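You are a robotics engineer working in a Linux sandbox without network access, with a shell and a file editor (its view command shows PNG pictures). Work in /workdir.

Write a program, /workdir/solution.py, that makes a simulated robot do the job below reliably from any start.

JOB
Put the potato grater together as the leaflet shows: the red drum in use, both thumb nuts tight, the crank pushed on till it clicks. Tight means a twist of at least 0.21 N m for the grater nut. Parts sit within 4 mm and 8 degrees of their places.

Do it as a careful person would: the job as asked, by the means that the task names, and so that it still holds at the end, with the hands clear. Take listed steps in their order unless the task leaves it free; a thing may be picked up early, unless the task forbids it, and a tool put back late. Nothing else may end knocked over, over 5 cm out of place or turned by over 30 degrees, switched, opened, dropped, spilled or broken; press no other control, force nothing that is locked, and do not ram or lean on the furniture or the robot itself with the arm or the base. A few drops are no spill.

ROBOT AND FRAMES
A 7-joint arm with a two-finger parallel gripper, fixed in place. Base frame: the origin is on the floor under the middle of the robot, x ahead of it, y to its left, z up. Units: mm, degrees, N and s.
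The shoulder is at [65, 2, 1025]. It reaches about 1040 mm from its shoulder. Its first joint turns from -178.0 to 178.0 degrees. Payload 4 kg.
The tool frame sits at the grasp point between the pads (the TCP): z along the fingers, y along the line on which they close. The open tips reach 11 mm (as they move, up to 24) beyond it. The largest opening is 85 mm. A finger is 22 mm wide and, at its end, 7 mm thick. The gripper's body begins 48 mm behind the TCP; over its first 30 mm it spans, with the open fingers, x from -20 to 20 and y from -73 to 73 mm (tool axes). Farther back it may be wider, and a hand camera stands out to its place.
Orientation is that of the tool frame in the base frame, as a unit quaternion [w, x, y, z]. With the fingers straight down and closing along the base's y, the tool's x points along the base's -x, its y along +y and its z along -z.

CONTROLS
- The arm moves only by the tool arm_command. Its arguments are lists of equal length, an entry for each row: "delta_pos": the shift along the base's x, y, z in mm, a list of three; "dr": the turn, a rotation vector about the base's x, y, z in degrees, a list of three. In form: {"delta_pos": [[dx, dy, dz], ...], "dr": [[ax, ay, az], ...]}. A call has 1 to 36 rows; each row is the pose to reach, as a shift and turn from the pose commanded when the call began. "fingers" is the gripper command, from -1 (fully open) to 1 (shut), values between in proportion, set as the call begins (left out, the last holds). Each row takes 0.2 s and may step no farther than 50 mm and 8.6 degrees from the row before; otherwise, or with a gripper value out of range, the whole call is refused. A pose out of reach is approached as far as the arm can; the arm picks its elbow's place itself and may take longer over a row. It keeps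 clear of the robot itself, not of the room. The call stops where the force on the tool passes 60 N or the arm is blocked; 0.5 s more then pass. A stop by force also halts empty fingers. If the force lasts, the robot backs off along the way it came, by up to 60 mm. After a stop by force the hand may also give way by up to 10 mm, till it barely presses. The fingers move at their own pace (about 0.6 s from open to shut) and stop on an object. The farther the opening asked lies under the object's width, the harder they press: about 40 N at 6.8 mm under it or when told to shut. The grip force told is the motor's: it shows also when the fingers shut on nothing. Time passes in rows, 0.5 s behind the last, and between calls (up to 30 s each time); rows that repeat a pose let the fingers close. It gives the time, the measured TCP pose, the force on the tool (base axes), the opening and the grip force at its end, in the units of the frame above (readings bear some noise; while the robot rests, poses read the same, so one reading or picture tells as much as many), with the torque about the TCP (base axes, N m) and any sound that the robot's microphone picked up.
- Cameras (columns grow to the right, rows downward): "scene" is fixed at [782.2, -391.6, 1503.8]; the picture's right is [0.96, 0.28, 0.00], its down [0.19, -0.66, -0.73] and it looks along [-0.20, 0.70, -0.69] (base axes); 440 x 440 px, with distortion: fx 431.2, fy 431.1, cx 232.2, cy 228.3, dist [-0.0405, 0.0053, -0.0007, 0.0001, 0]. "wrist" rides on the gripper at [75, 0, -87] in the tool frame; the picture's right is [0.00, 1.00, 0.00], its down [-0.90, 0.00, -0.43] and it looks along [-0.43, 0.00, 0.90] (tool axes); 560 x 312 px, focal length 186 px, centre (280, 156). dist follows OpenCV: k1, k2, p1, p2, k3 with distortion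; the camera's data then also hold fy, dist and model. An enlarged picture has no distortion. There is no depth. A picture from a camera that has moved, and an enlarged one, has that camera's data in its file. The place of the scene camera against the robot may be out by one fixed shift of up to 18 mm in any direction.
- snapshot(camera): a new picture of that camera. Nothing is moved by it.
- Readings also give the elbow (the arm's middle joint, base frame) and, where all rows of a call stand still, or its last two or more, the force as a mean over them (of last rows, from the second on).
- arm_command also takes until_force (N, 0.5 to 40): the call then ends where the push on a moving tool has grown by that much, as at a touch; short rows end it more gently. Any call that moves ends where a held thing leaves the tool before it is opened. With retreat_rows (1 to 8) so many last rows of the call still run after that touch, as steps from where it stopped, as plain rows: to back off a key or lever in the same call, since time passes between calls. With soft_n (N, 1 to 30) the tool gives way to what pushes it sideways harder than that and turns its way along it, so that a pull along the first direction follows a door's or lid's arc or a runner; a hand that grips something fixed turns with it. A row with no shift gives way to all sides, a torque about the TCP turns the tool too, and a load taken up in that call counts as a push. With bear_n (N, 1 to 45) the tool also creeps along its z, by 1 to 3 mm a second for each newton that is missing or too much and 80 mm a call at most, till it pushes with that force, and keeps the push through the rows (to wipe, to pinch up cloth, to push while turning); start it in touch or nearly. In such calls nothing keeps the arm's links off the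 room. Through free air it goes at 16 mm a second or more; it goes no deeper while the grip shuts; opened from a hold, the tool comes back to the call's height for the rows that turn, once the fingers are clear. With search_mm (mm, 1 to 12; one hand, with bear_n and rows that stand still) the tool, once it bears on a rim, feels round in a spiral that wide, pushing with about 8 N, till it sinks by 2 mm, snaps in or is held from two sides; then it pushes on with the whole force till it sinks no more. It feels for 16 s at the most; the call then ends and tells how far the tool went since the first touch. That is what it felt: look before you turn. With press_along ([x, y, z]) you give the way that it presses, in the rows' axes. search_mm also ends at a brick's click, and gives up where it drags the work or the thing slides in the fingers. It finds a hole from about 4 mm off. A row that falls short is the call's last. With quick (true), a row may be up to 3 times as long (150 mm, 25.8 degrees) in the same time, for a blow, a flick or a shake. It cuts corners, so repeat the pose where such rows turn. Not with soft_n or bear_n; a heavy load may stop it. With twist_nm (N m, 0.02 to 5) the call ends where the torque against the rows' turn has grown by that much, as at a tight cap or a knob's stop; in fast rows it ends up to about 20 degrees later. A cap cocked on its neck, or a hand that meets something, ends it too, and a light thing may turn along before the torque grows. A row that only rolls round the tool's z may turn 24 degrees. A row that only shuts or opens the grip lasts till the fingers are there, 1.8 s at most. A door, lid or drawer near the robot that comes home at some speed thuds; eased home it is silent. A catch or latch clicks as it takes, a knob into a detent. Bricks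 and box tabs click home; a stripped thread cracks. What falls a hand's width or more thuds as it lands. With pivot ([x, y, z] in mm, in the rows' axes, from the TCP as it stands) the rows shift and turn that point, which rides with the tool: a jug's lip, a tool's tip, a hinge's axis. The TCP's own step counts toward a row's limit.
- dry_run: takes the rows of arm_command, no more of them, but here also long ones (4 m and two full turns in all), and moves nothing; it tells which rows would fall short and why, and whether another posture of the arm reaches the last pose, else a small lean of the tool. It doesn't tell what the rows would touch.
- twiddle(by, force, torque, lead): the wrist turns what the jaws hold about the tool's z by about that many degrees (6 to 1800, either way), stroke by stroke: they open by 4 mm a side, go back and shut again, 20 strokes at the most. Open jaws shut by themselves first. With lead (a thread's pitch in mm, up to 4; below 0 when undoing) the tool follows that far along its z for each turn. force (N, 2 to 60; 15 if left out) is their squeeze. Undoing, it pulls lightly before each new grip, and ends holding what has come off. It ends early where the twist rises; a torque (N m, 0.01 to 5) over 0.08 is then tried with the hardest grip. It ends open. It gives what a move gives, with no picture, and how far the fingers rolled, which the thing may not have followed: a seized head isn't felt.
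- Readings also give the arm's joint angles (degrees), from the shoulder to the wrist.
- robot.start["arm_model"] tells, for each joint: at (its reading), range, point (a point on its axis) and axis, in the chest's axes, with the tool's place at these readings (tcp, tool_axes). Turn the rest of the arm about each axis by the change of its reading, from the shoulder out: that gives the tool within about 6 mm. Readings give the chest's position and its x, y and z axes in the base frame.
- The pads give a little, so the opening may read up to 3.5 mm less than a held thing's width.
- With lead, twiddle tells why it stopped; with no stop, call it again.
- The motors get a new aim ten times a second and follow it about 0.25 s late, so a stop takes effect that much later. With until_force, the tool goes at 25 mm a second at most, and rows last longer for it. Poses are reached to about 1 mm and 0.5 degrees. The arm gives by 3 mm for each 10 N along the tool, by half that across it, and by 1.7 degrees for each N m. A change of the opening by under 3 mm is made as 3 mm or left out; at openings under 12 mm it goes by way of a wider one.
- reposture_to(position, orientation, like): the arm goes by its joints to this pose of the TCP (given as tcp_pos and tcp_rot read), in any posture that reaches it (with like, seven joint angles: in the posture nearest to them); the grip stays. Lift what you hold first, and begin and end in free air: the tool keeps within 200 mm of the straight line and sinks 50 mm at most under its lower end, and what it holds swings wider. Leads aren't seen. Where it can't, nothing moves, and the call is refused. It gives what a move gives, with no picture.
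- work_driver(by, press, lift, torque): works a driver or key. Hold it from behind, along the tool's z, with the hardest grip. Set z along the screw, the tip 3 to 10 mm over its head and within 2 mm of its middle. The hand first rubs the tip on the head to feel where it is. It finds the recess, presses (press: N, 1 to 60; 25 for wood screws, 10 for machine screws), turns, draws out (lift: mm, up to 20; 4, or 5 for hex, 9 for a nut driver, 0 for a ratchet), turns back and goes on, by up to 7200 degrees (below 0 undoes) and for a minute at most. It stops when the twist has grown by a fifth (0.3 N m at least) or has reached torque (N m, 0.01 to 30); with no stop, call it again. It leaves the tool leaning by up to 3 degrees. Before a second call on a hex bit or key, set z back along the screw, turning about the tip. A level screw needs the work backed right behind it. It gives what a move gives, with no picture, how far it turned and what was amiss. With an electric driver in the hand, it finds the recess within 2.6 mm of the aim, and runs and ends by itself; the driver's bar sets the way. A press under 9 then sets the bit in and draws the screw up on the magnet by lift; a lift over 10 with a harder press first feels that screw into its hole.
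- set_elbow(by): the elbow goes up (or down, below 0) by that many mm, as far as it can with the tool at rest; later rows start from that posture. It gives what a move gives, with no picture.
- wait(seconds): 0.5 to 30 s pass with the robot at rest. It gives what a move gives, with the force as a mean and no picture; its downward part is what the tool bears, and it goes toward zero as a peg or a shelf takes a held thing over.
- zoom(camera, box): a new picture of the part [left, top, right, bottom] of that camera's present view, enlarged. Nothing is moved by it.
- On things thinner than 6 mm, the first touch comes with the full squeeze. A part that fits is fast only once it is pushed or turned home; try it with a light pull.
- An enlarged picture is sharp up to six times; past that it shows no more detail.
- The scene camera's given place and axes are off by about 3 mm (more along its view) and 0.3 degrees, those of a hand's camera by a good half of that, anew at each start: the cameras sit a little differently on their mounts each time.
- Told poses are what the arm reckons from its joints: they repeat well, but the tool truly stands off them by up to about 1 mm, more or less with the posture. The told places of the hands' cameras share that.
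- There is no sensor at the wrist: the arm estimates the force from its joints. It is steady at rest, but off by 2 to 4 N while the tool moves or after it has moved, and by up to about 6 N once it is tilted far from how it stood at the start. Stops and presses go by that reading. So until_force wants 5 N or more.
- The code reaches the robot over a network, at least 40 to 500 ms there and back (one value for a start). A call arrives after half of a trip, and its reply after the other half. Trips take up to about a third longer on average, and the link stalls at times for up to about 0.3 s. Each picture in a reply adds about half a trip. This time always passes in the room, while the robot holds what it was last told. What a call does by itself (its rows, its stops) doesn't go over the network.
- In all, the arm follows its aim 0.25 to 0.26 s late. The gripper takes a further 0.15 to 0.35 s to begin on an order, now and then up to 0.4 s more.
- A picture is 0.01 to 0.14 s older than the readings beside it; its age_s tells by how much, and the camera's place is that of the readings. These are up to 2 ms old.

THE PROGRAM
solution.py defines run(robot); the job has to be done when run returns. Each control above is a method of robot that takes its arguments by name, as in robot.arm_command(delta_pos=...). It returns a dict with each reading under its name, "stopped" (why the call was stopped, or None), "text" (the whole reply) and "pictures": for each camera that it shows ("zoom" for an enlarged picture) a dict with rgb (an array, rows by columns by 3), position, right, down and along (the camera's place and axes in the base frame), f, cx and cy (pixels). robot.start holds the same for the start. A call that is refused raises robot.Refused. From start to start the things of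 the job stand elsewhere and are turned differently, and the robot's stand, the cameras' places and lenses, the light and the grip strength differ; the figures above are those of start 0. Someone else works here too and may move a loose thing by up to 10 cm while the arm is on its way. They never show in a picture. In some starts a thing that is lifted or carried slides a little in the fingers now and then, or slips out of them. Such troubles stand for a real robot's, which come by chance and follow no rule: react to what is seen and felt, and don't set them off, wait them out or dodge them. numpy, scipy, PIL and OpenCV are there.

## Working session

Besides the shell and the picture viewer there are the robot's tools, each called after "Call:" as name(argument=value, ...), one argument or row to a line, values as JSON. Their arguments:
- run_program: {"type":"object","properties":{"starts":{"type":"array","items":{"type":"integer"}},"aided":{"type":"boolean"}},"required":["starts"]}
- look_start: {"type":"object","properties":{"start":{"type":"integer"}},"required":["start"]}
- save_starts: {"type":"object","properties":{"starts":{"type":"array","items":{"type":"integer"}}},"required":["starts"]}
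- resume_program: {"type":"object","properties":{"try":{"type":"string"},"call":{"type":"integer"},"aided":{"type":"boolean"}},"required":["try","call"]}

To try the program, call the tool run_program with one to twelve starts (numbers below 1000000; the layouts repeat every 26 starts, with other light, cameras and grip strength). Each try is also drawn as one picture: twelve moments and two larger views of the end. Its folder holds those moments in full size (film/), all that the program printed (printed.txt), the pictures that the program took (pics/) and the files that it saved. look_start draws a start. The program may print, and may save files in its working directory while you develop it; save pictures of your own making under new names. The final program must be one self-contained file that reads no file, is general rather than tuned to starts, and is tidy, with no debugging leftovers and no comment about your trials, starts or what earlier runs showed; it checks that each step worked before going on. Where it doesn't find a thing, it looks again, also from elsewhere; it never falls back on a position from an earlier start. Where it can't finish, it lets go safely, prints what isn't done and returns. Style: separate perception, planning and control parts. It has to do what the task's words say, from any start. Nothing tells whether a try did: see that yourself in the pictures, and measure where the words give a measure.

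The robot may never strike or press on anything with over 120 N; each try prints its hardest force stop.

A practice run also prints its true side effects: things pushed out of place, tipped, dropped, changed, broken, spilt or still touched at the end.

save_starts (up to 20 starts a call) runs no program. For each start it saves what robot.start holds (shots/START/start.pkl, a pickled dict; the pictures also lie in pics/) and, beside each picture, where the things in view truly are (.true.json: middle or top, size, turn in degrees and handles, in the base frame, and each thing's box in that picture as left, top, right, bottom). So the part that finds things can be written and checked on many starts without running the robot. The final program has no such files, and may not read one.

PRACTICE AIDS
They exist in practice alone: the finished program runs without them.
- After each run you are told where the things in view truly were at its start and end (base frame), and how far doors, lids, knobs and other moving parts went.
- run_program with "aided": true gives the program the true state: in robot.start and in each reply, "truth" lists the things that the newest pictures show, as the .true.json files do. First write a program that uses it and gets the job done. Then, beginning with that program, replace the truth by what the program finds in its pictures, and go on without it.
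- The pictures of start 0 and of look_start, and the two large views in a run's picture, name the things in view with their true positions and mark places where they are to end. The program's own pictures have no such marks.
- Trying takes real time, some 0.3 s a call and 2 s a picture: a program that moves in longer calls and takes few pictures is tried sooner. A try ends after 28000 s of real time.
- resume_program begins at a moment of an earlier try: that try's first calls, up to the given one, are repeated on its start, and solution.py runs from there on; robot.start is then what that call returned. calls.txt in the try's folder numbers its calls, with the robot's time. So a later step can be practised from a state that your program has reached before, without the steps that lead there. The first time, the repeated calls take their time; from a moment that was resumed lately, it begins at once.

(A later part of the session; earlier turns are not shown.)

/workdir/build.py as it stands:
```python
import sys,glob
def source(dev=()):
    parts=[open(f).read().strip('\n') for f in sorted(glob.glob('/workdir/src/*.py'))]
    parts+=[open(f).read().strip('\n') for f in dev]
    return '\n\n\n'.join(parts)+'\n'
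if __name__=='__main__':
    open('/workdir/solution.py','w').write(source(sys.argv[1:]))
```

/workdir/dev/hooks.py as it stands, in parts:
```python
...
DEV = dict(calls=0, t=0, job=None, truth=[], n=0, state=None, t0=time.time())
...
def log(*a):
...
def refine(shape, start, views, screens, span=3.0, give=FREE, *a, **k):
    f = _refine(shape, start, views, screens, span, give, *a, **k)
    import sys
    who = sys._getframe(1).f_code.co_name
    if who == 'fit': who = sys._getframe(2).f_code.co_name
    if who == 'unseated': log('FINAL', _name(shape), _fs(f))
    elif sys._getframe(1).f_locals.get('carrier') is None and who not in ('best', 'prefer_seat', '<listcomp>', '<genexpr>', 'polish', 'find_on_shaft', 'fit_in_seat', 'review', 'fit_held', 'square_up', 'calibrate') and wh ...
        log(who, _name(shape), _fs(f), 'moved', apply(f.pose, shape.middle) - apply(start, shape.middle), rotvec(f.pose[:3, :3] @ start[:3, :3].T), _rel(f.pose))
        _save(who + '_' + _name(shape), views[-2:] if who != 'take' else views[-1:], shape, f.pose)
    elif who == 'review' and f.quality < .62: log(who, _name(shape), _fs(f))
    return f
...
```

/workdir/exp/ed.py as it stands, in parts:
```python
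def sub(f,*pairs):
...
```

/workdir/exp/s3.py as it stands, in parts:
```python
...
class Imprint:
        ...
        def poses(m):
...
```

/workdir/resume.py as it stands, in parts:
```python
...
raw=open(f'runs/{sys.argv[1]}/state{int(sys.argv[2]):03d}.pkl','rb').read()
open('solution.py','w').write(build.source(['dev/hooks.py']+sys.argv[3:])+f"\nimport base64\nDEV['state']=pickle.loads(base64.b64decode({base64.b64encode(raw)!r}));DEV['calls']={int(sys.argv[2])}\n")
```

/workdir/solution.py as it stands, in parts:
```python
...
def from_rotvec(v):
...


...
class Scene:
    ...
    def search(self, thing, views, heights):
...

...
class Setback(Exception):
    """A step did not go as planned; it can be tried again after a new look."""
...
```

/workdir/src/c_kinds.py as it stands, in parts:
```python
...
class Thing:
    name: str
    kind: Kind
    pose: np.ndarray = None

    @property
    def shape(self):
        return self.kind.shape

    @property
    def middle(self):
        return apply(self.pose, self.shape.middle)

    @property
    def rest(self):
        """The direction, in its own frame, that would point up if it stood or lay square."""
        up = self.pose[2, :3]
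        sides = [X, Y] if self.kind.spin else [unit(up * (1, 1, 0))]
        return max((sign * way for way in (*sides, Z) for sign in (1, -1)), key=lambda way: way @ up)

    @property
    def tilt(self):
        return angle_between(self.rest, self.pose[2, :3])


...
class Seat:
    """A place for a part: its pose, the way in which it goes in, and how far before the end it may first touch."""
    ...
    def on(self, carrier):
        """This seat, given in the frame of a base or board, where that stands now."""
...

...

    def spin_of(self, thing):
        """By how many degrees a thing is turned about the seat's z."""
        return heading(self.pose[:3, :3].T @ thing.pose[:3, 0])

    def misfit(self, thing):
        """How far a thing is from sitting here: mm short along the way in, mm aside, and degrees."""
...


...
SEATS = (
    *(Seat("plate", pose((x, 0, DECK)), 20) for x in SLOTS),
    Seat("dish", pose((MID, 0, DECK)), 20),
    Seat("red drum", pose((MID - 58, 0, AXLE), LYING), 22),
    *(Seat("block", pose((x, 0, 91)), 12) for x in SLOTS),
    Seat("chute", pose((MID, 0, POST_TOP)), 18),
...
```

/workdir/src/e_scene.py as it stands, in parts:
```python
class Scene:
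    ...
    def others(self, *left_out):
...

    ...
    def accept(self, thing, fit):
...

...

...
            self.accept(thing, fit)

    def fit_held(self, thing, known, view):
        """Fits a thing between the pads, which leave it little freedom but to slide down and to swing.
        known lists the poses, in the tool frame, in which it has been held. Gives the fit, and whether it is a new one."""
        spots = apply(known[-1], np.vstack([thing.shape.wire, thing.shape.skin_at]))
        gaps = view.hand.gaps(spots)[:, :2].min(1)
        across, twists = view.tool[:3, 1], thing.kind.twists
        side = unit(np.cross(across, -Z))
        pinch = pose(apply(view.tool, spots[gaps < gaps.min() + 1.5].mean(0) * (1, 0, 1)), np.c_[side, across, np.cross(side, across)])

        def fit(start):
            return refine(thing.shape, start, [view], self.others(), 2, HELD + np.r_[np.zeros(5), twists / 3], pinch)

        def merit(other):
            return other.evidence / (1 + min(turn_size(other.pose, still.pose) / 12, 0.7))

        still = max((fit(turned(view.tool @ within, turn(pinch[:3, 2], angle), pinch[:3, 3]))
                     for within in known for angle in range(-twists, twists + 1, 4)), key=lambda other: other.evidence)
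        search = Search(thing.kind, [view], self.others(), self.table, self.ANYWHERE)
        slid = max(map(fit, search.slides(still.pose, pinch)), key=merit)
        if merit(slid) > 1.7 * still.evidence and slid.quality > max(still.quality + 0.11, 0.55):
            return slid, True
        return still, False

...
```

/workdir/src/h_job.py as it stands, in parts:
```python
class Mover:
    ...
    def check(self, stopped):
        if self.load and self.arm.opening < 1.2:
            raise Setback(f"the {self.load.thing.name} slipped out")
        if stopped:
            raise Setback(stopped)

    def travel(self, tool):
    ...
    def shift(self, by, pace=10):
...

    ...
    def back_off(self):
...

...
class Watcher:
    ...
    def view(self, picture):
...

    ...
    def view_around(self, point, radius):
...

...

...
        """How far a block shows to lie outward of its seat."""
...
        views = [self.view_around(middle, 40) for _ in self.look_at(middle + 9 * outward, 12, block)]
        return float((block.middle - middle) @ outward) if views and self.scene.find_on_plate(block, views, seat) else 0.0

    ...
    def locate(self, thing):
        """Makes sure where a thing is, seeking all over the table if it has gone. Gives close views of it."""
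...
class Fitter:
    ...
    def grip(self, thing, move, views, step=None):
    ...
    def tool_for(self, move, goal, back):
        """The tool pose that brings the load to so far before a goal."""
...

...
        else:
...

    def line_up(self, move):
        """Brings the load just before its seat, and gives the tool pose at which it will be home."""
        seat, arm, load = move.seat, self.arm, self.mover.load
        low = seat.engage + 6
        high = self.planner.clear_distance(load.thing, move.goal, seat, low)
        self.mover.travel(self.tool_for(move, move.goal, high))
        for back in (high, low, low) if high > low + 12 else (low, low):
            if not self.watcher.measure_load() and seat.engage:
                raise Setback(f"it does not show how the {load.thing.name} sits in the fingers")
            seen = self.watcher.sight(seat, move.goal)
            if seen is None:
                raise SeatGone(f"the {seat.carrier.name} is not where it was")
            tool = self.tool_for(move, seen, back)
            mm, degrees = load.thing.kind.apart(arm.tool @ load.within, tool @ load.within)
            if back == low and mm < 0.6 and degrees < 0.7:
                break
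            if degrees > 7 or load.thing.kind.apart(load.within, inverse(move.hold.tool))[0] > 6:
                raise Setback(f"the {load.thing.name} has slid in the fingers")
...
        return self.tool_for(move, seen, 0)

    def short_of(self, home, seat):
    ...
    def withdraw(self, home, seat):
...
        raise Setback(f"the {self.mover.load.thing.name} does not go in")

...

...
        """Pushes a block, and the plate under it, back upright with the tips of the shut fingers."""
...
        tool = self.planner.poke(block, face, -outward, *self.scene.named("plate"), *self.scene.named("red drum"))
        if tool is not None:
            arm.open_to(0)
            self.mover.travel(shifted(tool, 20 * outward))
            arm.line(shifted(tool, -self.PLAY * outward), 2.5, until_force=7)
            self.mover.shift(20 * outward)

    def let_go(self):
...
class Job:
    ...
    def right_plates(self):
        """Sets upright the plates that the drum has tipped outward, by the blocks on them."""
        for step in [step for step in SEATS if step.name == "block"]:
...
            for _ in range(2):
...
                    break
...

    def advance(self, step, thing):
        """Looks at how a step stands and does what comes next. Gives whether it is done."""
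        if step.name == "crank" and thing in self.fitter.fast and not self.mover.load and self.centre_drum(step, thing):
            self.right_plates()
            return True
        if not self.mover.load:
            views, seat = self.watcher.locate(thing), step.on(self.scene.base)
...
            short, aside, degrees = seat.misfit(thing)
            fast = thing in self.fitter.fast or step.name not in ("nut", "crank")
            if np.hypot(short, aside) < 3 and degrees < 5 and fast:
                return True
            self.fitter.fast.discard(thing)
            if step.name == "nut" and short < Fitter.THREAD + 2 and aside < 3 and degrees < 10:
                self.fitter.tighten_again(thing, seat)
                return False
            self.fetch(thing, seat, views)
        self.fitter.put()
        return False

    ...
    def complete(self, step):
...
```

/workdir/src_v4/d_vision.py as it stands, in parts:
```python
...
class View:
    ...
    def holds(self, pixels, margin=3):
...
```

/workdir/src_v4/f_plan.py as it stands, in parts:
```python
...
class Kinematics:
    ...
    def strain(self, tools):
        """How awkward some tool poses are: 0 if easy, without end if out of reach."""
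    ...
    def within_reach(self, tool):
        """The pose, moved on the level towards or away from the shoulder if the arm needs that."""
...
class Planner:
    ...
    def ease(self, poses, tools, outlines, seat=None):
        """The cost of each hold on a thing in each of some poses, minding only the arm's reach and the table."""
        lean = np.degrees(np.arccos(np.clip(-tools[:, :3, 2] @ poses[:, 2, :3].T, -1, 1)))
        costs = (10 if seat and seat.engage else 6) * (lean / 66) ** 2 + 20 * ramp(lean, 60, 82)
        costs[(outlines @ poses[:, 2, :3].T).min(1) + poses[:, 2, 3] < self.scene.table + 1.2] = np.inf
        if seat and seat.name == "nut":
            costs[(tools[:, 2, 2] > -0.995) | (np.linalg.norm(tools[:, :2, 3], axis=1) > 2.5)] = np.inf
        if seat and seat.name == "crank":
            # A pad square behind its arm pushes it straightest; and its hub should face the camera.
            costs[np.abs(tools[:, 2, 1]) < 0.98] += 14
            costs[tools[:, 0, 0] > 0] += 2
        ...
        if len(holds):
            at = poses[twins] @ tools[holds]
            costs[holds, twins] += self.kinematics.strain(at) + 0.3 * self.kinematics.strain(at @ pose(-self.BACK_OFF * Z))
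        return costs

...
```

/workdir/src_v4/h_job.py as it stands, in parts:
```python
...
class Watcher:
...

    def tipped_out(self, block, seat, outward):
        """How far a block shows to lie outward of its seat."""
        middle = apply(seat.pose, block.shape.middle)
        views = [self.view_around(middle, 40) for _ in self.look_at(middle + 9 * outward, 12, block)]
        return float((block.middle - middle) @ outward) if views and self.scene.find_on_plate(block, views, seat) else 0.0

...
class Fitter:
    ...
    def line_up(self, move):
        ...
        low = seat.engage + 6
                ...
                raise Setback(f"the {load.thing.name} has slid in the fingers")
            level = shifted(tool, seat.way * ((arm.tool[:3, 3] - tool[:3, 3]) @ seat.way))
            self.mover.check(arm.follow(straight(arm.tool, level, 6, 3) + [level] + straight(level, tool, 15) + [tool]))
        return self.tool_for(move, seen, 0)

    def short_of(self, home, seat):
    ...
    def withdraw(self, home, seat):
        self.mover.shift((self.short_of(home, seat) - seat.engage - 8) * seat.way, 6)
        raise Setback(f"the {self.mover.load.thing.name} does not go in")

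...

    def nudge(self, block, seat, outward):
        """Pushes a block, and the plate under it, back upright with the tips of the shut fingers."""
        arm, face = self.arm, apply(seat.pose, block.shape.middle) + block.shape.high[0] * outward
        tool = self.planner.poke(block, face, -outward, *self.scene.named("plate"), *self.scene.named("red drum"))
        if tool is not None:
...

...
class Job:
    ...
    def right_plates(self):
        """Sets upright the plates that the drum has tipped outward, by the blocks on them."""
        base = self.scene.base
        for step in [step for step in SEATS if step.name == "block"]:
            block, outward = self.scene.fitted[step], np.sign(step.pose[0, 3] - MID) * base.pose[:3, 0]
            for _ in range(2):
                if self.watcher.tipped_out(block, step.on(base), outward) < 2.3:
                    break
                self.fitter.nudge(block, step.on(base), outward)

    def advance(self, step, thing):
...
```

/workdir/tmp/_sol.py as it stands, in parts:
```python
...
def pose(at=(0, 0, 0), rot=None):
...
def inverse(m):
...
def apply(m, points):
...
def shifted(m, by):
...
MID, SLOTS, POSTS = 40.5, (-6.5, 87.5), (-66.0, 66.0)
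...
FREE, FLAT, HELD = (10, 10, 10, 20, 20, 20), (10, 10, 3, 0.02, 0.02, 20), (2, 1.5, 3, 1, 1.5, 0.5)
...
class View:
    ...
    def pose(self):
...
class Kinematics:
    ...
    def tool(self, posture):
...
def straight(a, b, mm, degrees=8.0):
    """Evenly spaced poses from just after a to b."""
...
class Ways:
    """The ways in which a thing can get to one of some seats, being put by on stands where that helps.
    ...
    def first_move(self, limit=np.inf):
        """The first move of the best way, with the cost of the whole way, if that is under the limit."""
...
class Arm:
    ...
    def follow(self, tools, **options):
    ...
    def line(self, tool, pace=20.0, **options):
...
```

```bash
cd /workdir; export OMP_NUM_THREADS=1; cat > /tmp/e7.py <<'EOF'
exec(open('exp/ed.py').read())
sub('src/c_kinds.py','''    def spin_of(self, thing):
''','''    @property
    def outward(self):
        """For a seat on the base, the direction along the drum and away from it."""
        return np.sign(self.pattern.pose[0, 3] - MID) * self.carrier.pose[:3, 0]

    def spin_of(self, thing):
''')
sub('src/e_scene.py','''    def fit_held(self, thing, known, view):
''','''    def prefer_seat(self, thing, views, seat):
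        """Takes a thing that is at its seat as sitting in it, unless the views speak against that."""
        fit = refine(thing.shape, seat.pose, views, self.others(thing), 2.5)
        if fit.evidence > 0.75 * self.fit(thing, views, 2, FREE).evidence:
            self.accept(thing, fit)

    def fit_held(self, thing, known, view):
''')
sub('src/h_job.py',
'''            views, seat = self.watcher.locate(thing), step.on(self.scene.base)
            short''','''            views, seat = self.watcher.locate(thing), step.on(self.scene.base)
            if step.name not in ("nut", "crank") and np.hypot(*seat.misfit(thing)[:2]) < 10:
                self.scene.prefer_seat(thing, views, seat)
            short''',
'def tipped_out(self, block, seat, outward):','def tipped_out(self, block, seat):',
'''        middle = apply(seat.pose, block.shape.middle)
        views = [self.view_around(middle, 40)''','''        middle, outward = apply(seat.pose, block.shape.middle), seat.outward
        views = [self.view_around(middle, 40)''',
'def nudge(self, block, seat, outward):','def nudge(self, block, seat):',
'''        arm, face = self.arm, apply(seat.pose, block.shape.middle) + block.shape.high[0] * outward
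''','''        arm, outward = self.arm, seat.outward
        face = apply(seat.pose, block.shape.middle) + block.shape.high[0] * outward
''',
'''        base = self.scene.base
        for step in [step for step in SEATS if step.name == "block"]:
            block, outward = self.scene.fitted[step], np.sign(step.pose[0, 3] - MID) * base.pose[:3, 0]
            for _ in range(2):
                if self.watcher.tipped_out(block, step.on(base), outward) < 2.3:
                    break
                self.fitter.nudge(block, step.on(base), outward)
''','''        for step in [step for step in SEATS if step.name == "block"]:
            block, seat = self.scene.fitted[step], step.on(self.scene.base)
            for _ in range(2):
                if self.watcher.tipped_out(block, seat) < 2.3:
                    break
                self.fitter.nudge(block, seat)
''',
'''            level = shifted(tool, seat.way * ((arm.tool[:3, 3] - tool[:3, 3]) @ seat.way))
            self.mover.check(arm.follow(straight(arm.tool, level, 6, 3) + [level] + straight(level, tool, 15) + [tool]))
        return self.tool_for(move, seen, 0)
''','''            self.close_in(tool, seat)
        return self.tool_for(move, seen, 0)
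''',
'''    def line_up(self, move):
''','''    def close_in(self, tool, seat):
        """Brings the load into line with a pose before its seat, and then along the way in to that pose.
        A block comes down beside the drum and pushes it back, as the drum may have slid under the block's place."""
        ahead = self.short_of(tool, seat)
        level = shifted(tool, -ahead * seat.way)
        if seat.name == "block" and ahead > 5:
            beside, against = (shifted(tool, out * seat.outward + 2 * seat.way) for out in (7, -0.5))
            level = shifted(level, 7 * seat.outward)
            rest = straight(level, beside, 15) + [beside] + straight(beside, against, 2.5) + [against, tool]
        else:
            rest = straight(level, tool, 15)
        self.mover.check(self.arm.follow(straight(self.arm.tool, level, 6, 3) + [level] + rest + [tool]))

    def line_up(self, move):
''',
'''        self.mover.shift((self.short_of(home, seat) - seat.engage - 8) * seat.way, 6)
''','''        self.mover.shift((self.short_of(home, seat) - seat.engage - 14) * seat.way, 6)
''')
sub('dev/hooks.py',"('best', '<listcomp>',","('best', 'prefer_seat', '<listcomp>',")
EOF
python3 /tmp/e7.py
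cat > dev/x7.py <<'EOF'
def main(job):
    S, F = job.scene, job.fitter
    def shove(mm):
        drum = S.fitted[SEATS[3]]; views = job.watcher.locate(drum)
        F.grip(drum, Ways(job.planner, drum, [Seat('here', drum.pose)]).first_move(), views)
        job.arm.line(shifted(job.arm.tool, mm * S.base.pose[:3, 0]), 2, until_force=8); F.let_go(); job.mover.back_off()
        drum.pose = SEATS[3].on(S.base).pose
        peek(job, 'shoved')
    def peek(job, tag):
        T = job.arm.robot.r.snapshot(camera='wrist').get('truth', []) + job.arm.robot.r.snapshot(camera='scene').get('truth', []); DEV['calls'] += 2
        log('PEEK', tag, [apply(inverse(S.base.pose), np.array(t['centre'], float))[0].round(1) for t in T if t['name'] in ('side plate', 'coarse drum')])
    shove(-6); job.complete(SEATS[4]); peek(job, 'L')
    shove(7); job.complete(SEATS[5]); peek(job, 'R')
EOF
python3 resume.py 026_start26 213 dev/x7.py
```

```text
(no output)
```

Call:
resume_program(
  try="026_start26",
  call=213,
  aided=true,
)

```text
start 26: the program ran to its end; ended at 588 s after 194 calls; force stops 0; side effects: none; picture: runs/027_start26/film.png
truly, at the start (base frame, mm): grater base middle [550.0, 334.0, 807.0], turned 133.0 degrees; side plate middle [252.0, 435.0, 794.0], turned -44.0 degrees; bearing block middle [645.0, -62.0, 749.0], turned -32.0 degrees; fine drum middle [309.0, 578.0, 818.0], turned -134.0 degrees; side plate middle [295.0, 393.0, 794.0], turned -44.0 degrees; bearing block middle [872.0, 113.0, 762.0], turned -81.0 degrees; medium drum middle [402.0, 483.0, 818.0], turned -90.0 degrees; catch dish middle [217.0, 514.0, 765.0], turned 36.0 degrees; coarse drum middle [631.0, 76.0, 778.0], turned -145.0 degrees; feed chute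 middle [820.0, 209.0, 774.0], turned 35.0 degrees; potato pusher middle [508.0, 531.0, 783.0], turned -35.0 degrees; drum brush middle [349.0, 521.0, 810.0], turned -44.0 degrees; grater nut middle [727.0, 51.0, 759.0], turned -36.0 degrees; grater nut middle [945.0, 129.0, 759.0], turned 123.0 degrees; grater crank middle [714.0, 135.0, 761.0], turned 35.0 degrees
truly, at the end (base frame, mm): grater base middle [550.0, 334.0, 807.0], turned 133.0 degrees; side plate middle [490.0, 397.0, 799.0], turned 133.0 degrees; bearing block middle [554.0, 330.0, 843.0], turned 133.0 degrees; fine drum middle [309.0, 578.0, 818.0], turned -134.0 degrees; side plate middle [554.0, 329.0, 798.0], turned 133.0 degrees; bearing block middle [491.0, 398.0, 844.0], turned -47.0 degrees; medium drum middle [402.0, 483.0, 818.0], turned -90.0 degrees; catch dish middle [524.0, 363.0, 769.0], turned -46.0 degrees; coarse drum middle [516.0, 370.0, 825.0], turned 43.0 degrees; feed chute middle [820.0, 209.0, 774.0], turned 35.0 degrees; potato pusher middle [508.0, 531.0, 783.0], turned -35.0 degrees; drum brush middle [349.0, 521.0, 810.0], turned -44.0 degrees; grater nut middle [727.0, 51.0, 759.0], turned -36.0 degrees; grater nut middle [945.0, 129.0, 759.0], turned 123.0 degrees; grater crank middle [714.0, 135.0, 761.0], turned 35.0 degrees; potato grater leaflet middle [703.0, 645.0, 873.0], turned -37.0 degrees
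```

```bash
cd /workdir; python3 lg.py 027_start26 | grep 'PEEK\|SETBACK\|INSERT\|MISFIT block\|STEP\|bear_n\|Trace\|Error' | uniq | cut -c1-160; echo; for s in 31 35; do python3 lg.py 026_start$s -b | grep -B4 -A7 SETBACK | grep -v "sight\|grip " | cut -c1-135 | tail -24; done
```

```text
230 PEEK shoved [85.9 -6.0 46.3 85.9 -6.0 46.3]
230 STEP block
253 INSERT spot short -0.2
283  . 3 {bear_n: 10 search_mm: 3 press_along: [0.0 -0.0 -1.0]} [565.0 320.5 866.7] F [-1.5 -2.5 1.2] w 23.9 the tool went since the first touch: [-1.8 2.2 -11.
283 INSERT block short 0.2
292 MISFIT block [-0.2 0.8 0. ]
292 MISFIT block [-0.2 0.9 1.3]
295 PEEK L [86.7 -6.7 49.9 86.7 -6.7 49.9]
312 PEEK shoved [88.1 -4.6 56.9 88.1 -4.6 56.9]
312 STEP block
335 INSERT spot short -1.0
366  . 3 {bear_n: 10 search_mm: 3 press_along: [0.0 -0.0 -1.0]} [489.8 397.9 872.9] F [0.1 -0.3 0.2] w 23.9 the tool went since the first touch: [1.0 -3.5 -11.7
366 INSERT block short 0.1
375 MISFIT block [-0.1 3.1 2.1]
375 MISFIT block [-0.1 3.1 2. ]
395 INSERT block short -0.8
404 MISFIT block [-0.4 0.2 0.3]
404 MISFIT block [-0.3 0.1 1.2]
407 PEEK R [87.3 -6.0 49.9 87.3 -6.0 49.9]
407 STEP 

387 held nut q0.81 e0.85 c0.72 s7.4 moved [-0.8 -0.3 -0. ] [-0. 0.1 0. ] 
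388  . 23 [633.9 79.1 862.6] F [4.5 -1.8 -0.1] w 0.0 stopped in row 9: the held thing left the tool; the commanded pose is now the meas
388 SETBACK the nut slipped out
402 square nut 0.0 
402 PLAN nut (nut 0.3 open 45.7 w 27.7 tcp [-0.  0.  29.4]) lean 0 0)
410 held nut q0.73 e0.84 c0.54 s7.4 moved [-0.4 -0.3 0.3] [-0. 0.2 0. ] 
411  . 19 [595.2 277.3 970.8] F [1.1 1.1 2.5] w 0.0 stopped in row 13: the held thing left the tool; the commanded pose is now the meas
411 SETBACK the nut slipped out
424 search nut 2 q0.66 e0.65 c0.68 s14.6 ([592.  118.7 760. ]) 176 [196.1 -100. 27.2] z[0.06 0.01 -1.0])
424 square nut 3.5 
424 PLAN nut (spot 45.0 open 45.7 w 27.7 tcp [-14.1 0.  -8.2]) lean 45 45)
424 PLAN nut (spot 43.9 open 45.7 w 27.7 tcp [-14.1 0.  -8.2]) lean 43 45)
432 held nut q0.55 e0.49 c0.67 s6.7 moved [0.2 0.4 0. ] [0.2 0. -0.2] 
--
551 STEP pusher
558 square pusher 0.8 
558 PLAN pusher (pusher 0.0 open 47.7 w 29.7 tcp [0.  0.  83.8]) lean 1 0)
561 SETBACK the pusher has been moved
571 search pusher 2 q0.55 e0.33 c0.95 s10.1 ([267.3 575.2 787.9]) 33 [-278. 224.4 14.9] z[0.12 -0.54 0.84])
577 square pusher 0.5 
577 review blue drum q0.48 e0.82 c0.00 s1.6
577 PLAN pusher (pusher 0.0 open 47.7 w 29.7 tcp [0.  0.  83.8]) lean 1 0)
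585 held pusher q0.76 e0.68 c0.92 s5.6 moved [-1.9 0.5 0.2] [-0.3 -0.6 -0. ] 
599 held yellow drum q0.79 e0.87 c0.64 s5.1 moved [0.2 -0.1 0.3] [0. -0.1 0. ] 
601  . 18 [425.0 -466.4 819.2] F [-0.4 0.3 0.0] w 42.4 stopped in row 16: the held thing left the tool; the commanded pose is now the m
601 SETBACK stopped in row 16: the held thing left the tool; the commanded pose is now the measured one
615 square yellow drum 0.0 
615 PLAN yellow drum (yellow drum 14.3 open 72 w 54 tcp [-5.2 0.  85. ]) lean 61 30)
624 held yellow drum q0.85 e0.90 c0.74 s4.9 moved [-0.3 -0.1 0.3] [-0. 0.3 0. ] 
627 held yellow drum q0.80 e0.85 c0.70 s5.0 moved [-0.1 -0.7 0.1] [-0. 0.4 0. ] 
```

```bash
cd /workdir; export OMP_NUM_THREADS=1; python3 build.py; sed -n 1,32p solution.py; python3 - <<'EOF'
import re,ast
s=open('/workdir/solution.py').read();t=ast.parse(s)
names=[n.name for n in ast.walk(t) if isinstance(n,(ast.FunctionDef,ast.ClassDef))]+[x.id for n in ast.walk(t) if isinstance(n,ast.Assign) for g in n.targets for x in ast.walk(g) if isinstance(x,ast.Name) and x.id.isupper()]+[a.asname or a.name for n in ast.walk(t) if isinstance(n,(ast.Import,ast.ImportFrom)) for a in n.names]
print('unused',[n for n in set(names) if len(re.findall(r'\b'+n+r'\b',s))<2])
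L=s.split('\n');print(len(L),'lines; longer than 120:',sum(len(l)>120 for l in L),'max',max(map(len,L)))
print([ (i+1,l.strip()[:90]) for i,l in enumerate(L) if re.search(r'open\(|truth|pickle|trial|start \d|debug|TODO|print\(',l)])
print([l.strip()[:110] for l in L if re.search(r'^\s*#|  # ',l) and '====' not in l])
EOF
```

```text
"""Puts the potato grater together as its leaflet shows.

The file has five sections: geometry, models of the parts, perception, planning and control.
Lengths are in mm, angles in degrees unless named otherwise; a pose is a 4 x 4 matrix.
"""
import contextlib
import functools
import itertools
from dataclasses import dataclass, field, replace

import cv2
import numpy as np
from scipy import ndimage
from scipy.spatial import ConvexHull, cKDTree
from scipy.spatial.transform import Rotation

# ======================================================================================
# Geometry
# ======================================================================================

X, Y, Z = np.eye(3)


def unit(v):
    v = np.asarray(v, float)
    return v / np.maximum(np.linalg.norm(v, axis=-1, keepdims=True), 1e-12)


def turn(axis, degrees):
    """The rotation matrix for a turn about an axis."""
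    x, y, z = unit(axis)
    cross = np.array([[0, -z, y], [z, 0, -x], [-y, x, 0]])
unused []
2556 lines; longer than 120: 41 max 144
[(2516, 'print(f"Setback in fitting the {step.name}: {setback}.")'), (2531, 'print("The grater is put together.", *(f"The {step.name} may have shifted." for step in do'), (2550, 'print(f"Stopped: {trouble}. Not fitted: {\', \'.join(left) or \'nothing\'}.")')]
['# Geometry', '# Models of the parts and of the hand', '# The grater base: origin under its middle, x towards the crank.', '# Where parts can be put by, in the frames of the boards.', "# The leaflet's steps, in the frame of the base.", '# The steps that can be done again once the grater is together.', '# Perception', '# Typical looks of each material, once the table top has been balanced to TABLE_TINT.', 'POINTS_PER_FACT = 40  # Neighbouring edge points err alike: so many of them count as one measurement.', '# Planning', '# A pad square behind its arm pushes it straightest; and its hub should face the camera.', '# Control']
```

```bash
cd /workdir; cat > wrap.py <<'EOF'
# wraps lines over 120 columns inside brackets, aligned; checks that the syntax tree stays the same
import ast,glob,io,tokenize,textwrap
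def once(s):
    L=s.split('\n');stack=[];cands={};prev=None
    for t in tokenize.generate_tokens(io.StringIO(s).readline):
        r=t.start[0]-1
        if stack and prev and prev.end[0]==t.start[0] and not any(x is None for x in stack):
            kind=0 if t.string in('for','if') and t.type==tokenize.NAME else 1 if prev.string==',' and t.string not in ')]' else 2 if t.string in('and','or','else') else 3 if t.string in '+-' and t.string and L[r][t.end[1]:t.end[1]+1]==' ' else None
            if kind is not None: cands.setdefault(r,[]).append((len(stack),kind,t.start[1],stack[-1]))
        if t.type==getattr(tokenize,'FSTRING_START',-1): stack.append(None)
        elif t.type==getattr(tokenize,'FSTRING_END',-1): stack.pop()
        elif t.type==tokenize.OP and t.string in '([{': stack.append(t.end[1])
        elif t.type==tokenize.OP and t.string in ')]}': stack.pop()
        prev=t
    for r,l in enumerate(L):
        if len(l)>120:
            ok=[c for c in cands.get(r,[]) if c[2]<=121 and c[3]+len(l)-c[2]<=120 and c[2]-c[3]>8]
            if ok:
                d,k,c,ind=min(ok,key=lambda c:(c[0],c[1],-c[2]));L[r:r+1]=[l[:c].rstrip(),' '*ind+l[c:]];return '\n'.join(L)
for f in sorted(glob.glob('src/*.py')):
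    s=s0=open(f).read()
    while (n:=once(s)): s=n
    assert ast.dump(ast.parse(s))==ast.dump(ast.parse(s0));open(f,'w').write(s)
    for i,l in enumerate(s.split('\n')):
        if len(l)>120: print(f[4],i+1,l.strip())
EOF
rm -rf src_v5; cp -r src src_v5; python3 wrap.py
```

```text
d 329 index = np.flatnonzero(view.holds(pixels, -0.7 * self.shape.radius * view.focal / np.median(depth)) & (depth > 40))
d 357 return (Rotation.from_rotvec(lean, degrees=True) * Rotation.from_rotvec(yaw, degrees=True)).as_matrix() @ rests[pick]
e 129 known lists the poses, in the tool frame, in which it has been held. Gives the fit, and whether it is a new one."""
f 215 costs[holds, twins] += self.kinematics.strain(at) + 0.3 * self.kinematics.strain(at @ pose(-self.BACK_OFF * Z))
f 371 return self.kinematics.within_reach(shifted(tool, (height - tool[2, 3]) * Z)) if height > tool[2, 3] + 3 else tool
f 412 """A tool pose in which the tips of the shut fingers, leaning back, reach to a point of a thing from one side."""
h 485 """Gives whether the crank shows on its shaft, after setting it right if it hangs askew or the drum has shifted."""
```

```bash
cd /workdir; export OMP_NUM_THREADS=1; cat > /tmp/e8.py <<'EOF'
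exec(open('exp/ed.py').read())
sub('src/d_vision.py','''            index = np.flatnonzero(view.holds(pixels, -0.7 * self.shape.radius * view.focal / np.median(depth)) & (depth > 40))
''','''            overhang = 0.7 * self.shape.radius * view.focal / np.median(depth)
            index = np.flatnonzero(view.holds(pixels, -overhang) & (depth > 40))
''','''        return (Rotation.from_rotvec(lean, degrees=True) * Rotation.from_rotvec(yaw, degrees=True)).as_matrix() @ rests[pick]
''','''        turns = Rotation.from_rotvec(lean, degrees=True) * Rotation.from_rotvec(yaw, degrees=True)
        return turns.as_matrix() @ rests[pick]
''')
sub('src/e_scene.py','known lists the poses, in the tool frame, in which it has been held. Gives the fit, and whether it is a new one.','known lists the poses in the tool frame that it has had. Gives the fit, and whether it is a new one.')
sub('src/f_plan.py','''            at = poses[twins] @ tools[holds]
            costs[holds, twins] += self.kinematics.strain(at) + 0.3 * self.kinematics.strain(at @ pose(-self.BACK_OFF * Z))
''','''            at, strain = poses[twins] @ tools[holds], self.kinematics.strain
            costs[holds, twins] += strain(at) + 0.3 * strain(at @ pose(-self.BACK_OFF * Z))
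''','''            return self.kinematics.within_reach(shifted(tool, (height - tool[2, 3]) * Z)) if height > tool[2, 3] + 3 else tool
''','''            rise = height - tool[2, 3]
            return self.kinematics.within_reach(shifted(tool, rise * Z)) if rise > 3 else tool
''','A tool pose in which the tips of the shut fingers, leaning back, reach to a point of a thing from one side.','A tool pose in which the shut fingers, leaning back, reach to a point of a thing from one side.')
sub('src/h_job.py','Gives whether the crank shows on its shaft, after setting it right if it hangs askew or the drum has shifted.','Gives whether the crank shows on its shaft, and sets it right if it hangs askew or has shifted.',
'''        if stopped:
            raise Setback(stopped)
''','''        if stopped:
            raise Setback(stopped.split(";")[0])
''')
EOF
python3 /tmp/e8.py; python3 wrap.py; python3 build.py; python3 -c "
import ast;ast.parse(open('solution.py').read())"; diff <(cat src_v5/*.py) <(cat src/*.py) | grep '^>' | head -16; python3 exp/k2.py | tail -1; rm -rf src_v5; cp -r src src_v5; md5sum solution.py
```

```text
>         index, shares = np.unique(index[np.searchsorted(length, (np.arange(most) + 0.5) / most * length[-1])],
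>                                   return_counts=True)
>     for at, outer, inner in ((SPARE_BRUSH_SOCKET, 12.3, 8.2), (SPARE_SOCKETS[0], 11.2, 5.6),
>                              (SPARE_SOCKETS[1], 11.2, 5.6)):
>     dish = (Grip((29.8, 44.8, 22), X + Y, 14.7, -Z, 15, (9,), 0, 0),
>             Grip((29.8, -44.8, 22), X - Y, 14.7, -Z, 15, (9,), 0, 0),
>         return Seat(self.name, carrier.pose @ self.pose, self.engage, carrier.pose[:3, :3] @ self.way, self.cost,
>                     carrier, self)
>             overhang = 0.7 * self.shape.radius * view.focal / np.median(depth)
>             index = np.flatnonzero(view.holds(pixels, -overhang) & (depth > 40))
>         turns = Rotation.from_rotvec(lean, degrees=True) * Rotation.from_rotvec(yaw, degrees=True)
>         return turns.as_matrix() @ rests[pick]
>         up = np.c_[np.abs(up[:, :2]) * bool(self.kind.spin),
>                    up[:, 2]] if self.kind.spin != 1 else np.round(rots[order, 0] * 1.2)
>         rounds = ((240, 6, 16), (160, 5, 20), (100, 4, 24), (70, 3, 30), (50, 2, 40), (36, 2, 50), (24, 1, 60),
>                   (16, 1, 60))
q0.79 e0.85 c0.68 s6.8
0f7df2355f0a9182883cfc390e6defb9  solution.py
```

Call:
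run_program(
  starts=[13,14,15,16,17,18],
)

```text
start 13: the program ran to its end; ended at 1375 s after 623 calls; force stops 0; side effects: none; picture: runs/028_start13/film.png
truly, at the start (base frame, mm): grater base middle [340.0, 436.0, 807.0], turned -57.0 degrees; side plate middle [114.0, 563.0, 794.0], turned -48.0 degrees; bearing block middle [571.0, 85.0, 752.0], turned 132.0 degrees; fine drum middle [197.0, 772.0, 818.0], turned -66.0 degrees; side plate middle [154.0, 518.0, 794.0], turned -48.0 degrees; bearing block middle [583.0, 227.0, 762.0], turned -95.0 degrees; medium drum middle [278.0, 558.0, 768.0], turned 128.0 degrees; catch dish middle [38.0, 588.0, 765.0], turned 158.0 degrees; coarse drum middle [430.0, 176.0, 778.0], turned -135.0 degrees; feed chute middle [594.0, 339.0, 774.0], turned 45.0 degrees; potato pusher middle [144.0, 717.0, 788.0], turned -48.0 degrees; drum brush middle [218.0, 642.0, 810.0], turned -48.0 degrees; grater nut middle [682.0, 230.0, 759.0], turned -53.0 degrees; grater nut middle [706.0, 284.0, 759.0], turned -45.0 degrees; grater crank middle [502.0, 249.0, 761.0], turned 45.0 degrees; socket board middle [176.0, 658.0, 757.0], turned -48.0 degrees
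truly, at the end (base frame, mm): grater base middle [340.0, 436.0, 807.0], turned -57.0 degrees; side plate middle [336.0, 442.0, 798.0], turned -57.0 degrees; bearing block middle [387.0, 364.0, 843.0], turned -57.0 degrees; fine drum middle [260.0, 466.0, 824.0], turned -128.0 degrees; side plate middle [387.0, 364.0, 798.0], turned -57.0 degrees; bearing block middle [336.0, 442.0, 843.0], turned -57.0 degrees; medium drum middle [345.0, 521.0, 824.0], turned -44.0 degrees; catch dish middle [362.0, 403.0, 769.0], turned 123.0 degrees; coarse drum middle [367.0, 395.0, 825.0], turned -147.0 degrees; feed chute middle [362.0, 403.0, 881.0], turned -57.0 degrees; potato pusher middle [362.0, 403.0, 897.0], turned -57.0 degrees; drum brush middle [290.0, 514.0, 815.0], turned -48.0 degrees; grater nut middle [306.0, 367.0, 871.0], turned -144.0 degrees; grater nut middle [417.0, 439.0, 871.0], turned 34.0 degrees; grater crank middle [412.0, 325.0, 799.0], turned -147.0 degrees; potato grater leaflet middle [525.0, 744.0, 873.0], turned -50.0 degrees
The grater is put together.

start 14: the program ran to its end; ended at 1258 s after 635 calls; force stops 0; side effects: none; picture: runs/028_start14/film.png
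truly, at the start (base frame, mm): grater base middle [389.0, -102.0, 807.0], turned -67.0 degrees; side plate middle [343.0, 139.0, 794.0], turned -87.0 degrees; bearing block middle [286.0, -539.0, 762.0], turned 92.0 degrees; fine drum middle [519.0, 349.0, 767.0], turned 19.0 degrees; side plate middle [347.0, 79.0, 794.0], turned -87.0 degrees; bearing block middle [380.0, -471.0, 762.0], turned 74.0 degrees; medium drum middle [570.0, 70.0, 818.0], turned -178.0 degrees; catch dish middle [369.0, 238.0, 765.0], turned 176.0 degrees; coarse drum middle [310.0, -402.0, 778.0], turned -178.0 degrees; feed chute middle [559.0, -367.0, 774.0], turned -133.0 degrees; potato pusher middle [463.0, 241.0, 788.0], turned -87.0 degrees; drum brush middle [474.0, 136.0, 810.0], turned -87.0 degrees; grater nut middle [507.0, -504.0, 759.0], turned 155.0 degrees; grater nut middle [585.0, -510.0, 759.0], turned -88.0 degrees; grater crank middle [412.0, -397.0, 761.0], turned 2.0 degrees; potato grater leaflet middle [782.0, -82.0, 873.0], turned -91.0 degrees
truly, at the end (base frame, mm): grater base middle [389.0, -102.0, 807.0], turned -67.0 degrees; side plate middle [387.0, -96.0, 798.0], turned 113.0 degrees; bearing block middle [423.0, -182.0, 843.0], turned 113.0 degrees; fine drum middle [317.0, -58.0, 824.0], turned -79.0 degrees; side plate middle [423.0, -182.0, 798.0], turned 113.0 degrees; bearing block middle [387.0, -95.0, 843.0], turned 113.0 degrees; medium drum middle [410.0, -20.0, 824.0], turned 16.0 degrees; catch dish middle [406.0, -139.0, 769.0], turned 112.0 degrees; coarse drum middle [408.0, -147.0, 825.0], turned -158.0 degrees; feed chute middle [404.0, -139.0, 881.0], turned -67.0 degrees; potato pusher middle [405.0, -139.0, 897.0], turned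 -67.0 degrees; drum brush middle [354.0, -17.0, 814.0], turned 93.0 degrees; grater nut middle [344.0, -164.0, 871.0], turned -86.0 degrees; grater nut middle [466.0, -113.0, 871.0], turned 116.0 degrees; grater crank middle [442.0, -223.0, 799.0], turned 22.0 degrees; potato grater leaflet middle [782.0, -82.0, 873.0], turned -91.0 degrees
The grater is put together.

start 15: the program ran to its end; ended at 427 s after 348 calls; force stops 0; side effects: none; picture: runs/028_start15/film.png
truly, at the start (base frame, mm): grater base middle [405.0, -224.0, 807.0], turned 165.0 degrees; side plate middle [309.0, 36.0, 794.0], turned -81.0 degrees; bearing block middle [264.0, -623.0, 762.0], turned 33.0 degrees; fine drum middle [526.0, 141.0, 820.0], turned -81.0 degrees; side plate middle [319.0, -24.0, 794.0], turned -81.0 degrees; bearing block middle [323.0, -561.0, 762.0], turned -1.0 degrees; medium drum middle [465.0, 128.0, 777.0], turned 19.0 degrees; catch dish middle [304.0, 131.0, 765.0], turned -81.0 degrees; coarse drum middle [270.0, -501.0, 778.0], turned 179.0 degrees; feed chute middle [502.0, -506.0, 774.0], turned -1.0 degrees; potato pusher middle [409.0, 117.0, 788.0], turned -84.0 degrees; drum brush middle [439.0, 46.0, 810.0], turned -81.0 degrees; grater nut middle [411.0, -585.0, 759.0], turned -131.0 degrees; grater nut middle [539.0, -625.0, 759.0], turned -91.0 degrees; grater crank middle [373.0, -502.0, 761.0], turned -1.0 degrees; parts board middle [396.0, -533.0, 747.0], turned -91.0 degrees
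truly, at the end (base frame, mm): grater base middle [405.0, -224.0, 807.0], turned 165.0 degrees; side plate middle [321.0, -202.0, 799.0], turned -15.0 degrees; bearing block middle [264.0, -623.0, 762.0], turned 33.0 degrees; fine drum middle [526.0, 141.0, 820.0], turned -81.0 degrees; side plate middle [412.0, -226.0, 799.0], turned -15.0 degrees; bearing block middle [323.0, -561.0, 762.0], turned -1.0 degrees; medium drum middle [465.0, 128.0, 777.0], turned 19.0 degrees; catch dish middle [304.0, 131.0, 765.0], turned -81.0 degrees; coarse drum middle [270.0, -501.0, 778.0], turned 179.0 degrees; feed chute middle [502.0, -506.0, 774.0], turned -1.0 degrees; potato pusher middle [409.0, 117.0, 788.0], turned -84.0 degrees; drum brush middle [439.0, 46.0, 810.0], turned -81.0 degrees; grater nut middle [411.0, -585.0, 759.0], turned -131.0 degrees; grater nut middle [539.0, -625.0, 759.0], turned -91.0 degrees; grater crank middle [373.0, -502.0, 761.0], turned -1.0 degrees; potato grater leaflet middle [749.0, -309.0, 873.0], turned -78.0 degrees
Setback in fitting the dish: there is no way to take the dish.
Setback in fitting the dish: there is no way to take the dish.
Setback in fitting the dish: there is no way to take the dish.
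Setback in fitting the dish: there is no way to take the dish.
Setback in fitting the dish: there is no way to take the dish.
Setback in fitting the dish: there is no way to take the dish.
Setback in fitting the dish: there is no way to take the dish.
Setback in fitting the dish: there is no way to take the dish.
Setback in fitting the dish: there is no way to take the dish.
Setback in fitting the dish: there is no way to take the dish.
Setback in fitting the dish: there is no way to take the dish.
Setback in fitting the dish: there is no way to take the dish.
Setback in fitting the dish: there is no way to take the dish.
Setback in fitting the dish: there is no way to take the dish.
Setback in fitting the dish: there is no way to take the dish.
Setback in fitting the dish: there is no way to take the dish.
Setback in fitting the dish: there is no way to take the dish.
Setback in fitting the dish: there is no way to take the dish.
Setback in fitting the dish: there is no way to take the dish.
Setback in fitting the dish: there is no way to take the dish.
Stopped: there is no way to take the dish. Not fitted: dish, red drum, block, block, chute, nut, nut, crank, pusher, brush, blue drum, yellow drum.

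start 16: the program ran to its end; ended at 1319 s after 669 calls; force stops 0; side effects: none; picture: runs/028_start16/film.png
truly, at the start (base frame, mm): grater base middle [421.0, -136.0, 807.0], turned 30.0 degrees; side plate middle [330.0, 172.0, 794.0], turned -91.0 degrees; bearing block middle [210.0, -337.0, 749.0], turned 43.0 degrees; fine drum middle [454.0, 97.0, 818.0], turned 105.0 degrees; side plate middle [328.0, 112.0, 794.0], turned -91.0 degrees; bearing block middle [411.0, -469.0, 762.0], turned 127.0 degrees; medium drum middle [483.0, 194.0, 778.0], turned 122.0 degrees; catch dish middle [299.0, 256.0, 765.0], turned 25.0 degrees; coarse drum middle [280.0, -413.0, 778.0], turned -174.0 degrees; feed chute middle [510.0, -389.0, 774.0], turned 6.0 degrees; potato pusher middle [449.0, 265.0, 788.0], turned -105.0 degrees; drum brush middle [459.0, 159.0, 810.0], turned -91.0 degrees; grater nut middle [341.0, -527.0, 759.0], turned -102.0 degrees; grater nut middle [552.0, -514.0, 759.0], turned 62.0 degrees; grater crank middle [382.0, -402.0, 761.0], turned 6.0 degrees; parts board middle [409.0, -430.0, 747.0], turned -84.0 degrees
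truly, at the end (base frame, mm): grater base middle [421.0, -136.0, 807.0], turned 30.0 degrees; side plate middle [416.0, -140.0, 798.0], turned -150.0 degrees; bearing block middle [497.0, -92.0, 843.0], turned 30.0 degrees; fine drum middle [388.0, -213.0, 824.0], turned 59.0 degrees; side plate middle [497.0, -92.0, 798.0], turned -150.0 degrees; bearing block middle [415.0, -140.0, 843.0], turned -150.0 degrees; medium drum middle [338.0, -127.0, 824.0], turned -161.0 degrees; catch dish middle [455.0, -117.0, 769.0], turned -148.0 degrees; coarse drum middle [466.0, -111.0, 825.0], turned -60.0 degrees; feed chute middle [457.0, -116.0, 881.0], turned 30.0 degrees; potato pusher middle [457.0, -116.0, 897.0], turned -149.0 degrees; drum brush middle [342.0, -182.0, 815.0], turned -166.0 degrees; grater nut middle [489.0, -173.0, 871.0], turned 6.0 degrees; grater nut middle [423.0, -59.0, 871.0], turned 142.0 degrees; grater crank middle [537.0, -68.0, 799.0], turned 121.0 degrees; potato grater leaflet middle [733.0, -83.0, 873.0], turned -91.0 degrees
The grater is put together.

start 17: the program ran to its end; ended at 1435 s after 612 calls; force stops 0; side effects: none; picture: runs/028_start17/film.png
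truly, at the start (base frame, mm): grater base middle [487.0, -264.0, 807.0], turned -82.0 degrees; side plate middle [342.0, -25.0, 794.0], turned -83.0 degrees; bearing block middle [319.0, -671.0, 752.0], turned 82.0 degrees; fine drum middle [532.0, 102.0, 818.0], turned 27.0 degrees; side plate middle [349.0, -84.0, 794.0], turned -83.0 degrees; bearing block middle [446.0, -584.0, 762.0], turned -55.0 degrees; medium drum middle [543.0, -74.0, 818.0], turned 14.0 degrees; catch dish middle [341.0, 71.0, 765.0], turned -83.0 degrees; coarse drum middle [314.0, -510.0, 778.0], turned 175.0 degrees; feed chute middle [556.0, -516.0, 774.0], turned -172.0 degrees; potato pusher middle [455.0, 84.0, 788.0], turned -83.0 degrees; drum brush middle [472.0, -19.0, 810.0], turned -83.0 degrees; grater nut middle [467.0, -639.0, 759.0], turned 179.0 degrees; grater nut middle [563.0, -692.0, 751.0], turned 60.0 degrees; grater crank middle [417.0, -518.0, 761.0], turned -5.0 degrees; socket board middle [447.0, 18.0, 757.0], turned -83.0 degrees
truly, at the end (base frame, mm): grater base middle [487.0, -264.0, 807.0], turned -82.0 degrees; side plate middle [499.0, -351.0, 798.0], turned -82.0 degrees; bearing block middle [499.0, -351.0, 843.0], turned 97.0 degrees; fine drum middle [428.0, -204.0, 824.0], turned 176.0 degrees; side plate middle [486.0, -258.0, 798.0], turned -82.0 degrees; bearing block middle [486.0, -257.0, 843.0], turned -82.0 degrees; medium drum middle [527.0, -190.0, 824.0], turned 30.0 degrees; catch dish middle [493.0, -304.0, 769.0], turned -83.0 degrees; coarse drum middle [494.0, -316.0, 825.0], turned -172.0 degrees; feed chute middle [492.0, -304.0, 881.0], turned -83.0 degrees; potato pusher middle [492.0, -303.0, 897.0], turned -82.0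 degrees; drum brush middle [474.0, -173.0, 815.0], turned 97.0 degrees; grater nut middle [558.0, -295.0, 871.0], turned 113.0 degrees; grater nut middle [427.0, -313.0, 871.0], turned 47.0 degrees; grater crank middle [506.0, -398.0, 799.0], turned 8.0 degrees; potato grater leaflet middle [795.0, -312.0, 873.0], turned -100.0 degrees
The grater is put together.

start 18: the program ran to its end; ended at 1083 s after 700 calls; force stops 0; side effects: grater nut1 on the floor; picture: runs/028_start18/film.png
truly, at the start (base frame, mm): grater base middle [377.0, -71.0, 807.0], turned -111.0 degrees; side plate middle [373.0, 235.0, 794.0], turned -95.0 degrees; bearing block middle [313.0, -472.0, 762.0], turned -179.0 degrees; fine drum middle [554.0, 310.0, 818.0], turned -72.0 degrees; side plate middle [368.0, 175.0, 794.0], turned -95.0 degrees; bearing block middle [428.0, -442.0, 762.0], turned -88.0 degrees; medium drum middle [538.0, 49.0, 767.0], turned 151.0 degrees; catch dish middle [362.0, 311.0, 765.0], turned 60.0 degrees; coarse drum middle [330.0, -334.0, 778.0], turned -179.0 degrees; feed chute middle [561.0, -328.0, 774.0], turned 1.0 degrees; potato pusher middle [476.0, 146.0, 788.0], turned -58.0 degrees; drum brush middle [502.0, 213.0, 810.0], turned -95.0 degrees; grater nut middle [370.0, -467.0, 759.0], turned 78.0 degrees; grater nut middle [588.0, -488.0, 752.0], turned 170.0 degrees; grater crank middle [432.0, -330.0, 761.0], turned 1.0 degrees; socket board middle [485.0, 255.0, 757.0], turned -95.0 degrees
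truly, at the end (base frame, mm): grater base middle [377.0, -71.0, 807.0], turned -111.0 degrees; side plate middle [345.0, -152.0, 798.0], turned -111.0 degrees; bearing block middle [346.0, -152.0, 843.0], turned -111.0 degrees; fine drum middle [554.0, 310.0, 818.0], turned -72.0 degrees; medium drum middle [538.0, 49.0, 767.0], turned 151.0 degrees; catch dish middle [364.0, -109.0, 769.0], turned -111.0 degrees; coarse drum middle [359.0, -118.0, 825.0], turned 158.0 degrees; feed chute middle [362.0, -108.0, 881.0], turned 69.0 degrees; potato pusher middle [476.0, 146.0, 788.0], turned -58.0 degrees; drum brush middle [502.0, 213.0, 810.0], turned -95.0 degrees; grater nut middle [301.0, -85.0, 871.0], turned 49.0 degrees; parts board middle [457.0, -361.0, 747.0], turned -89.0 degrees
Setback in fitting the chute: the chute has slid in the fingers.
Setback in fitting the nut: the nut slipped out.
Setback in fitting the nut: there is no way to take the nut.
Setback in fitting the nut: the nut is not to be seen.
Setback in fitting the nut: the nut is not to be seen.
Setback in fitting the nut: the nut is not to be seen.
Stopped: the nut is not to be seen. Not fitted: nut, crank, pusher, brush, blue drum, yellow drum.
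```

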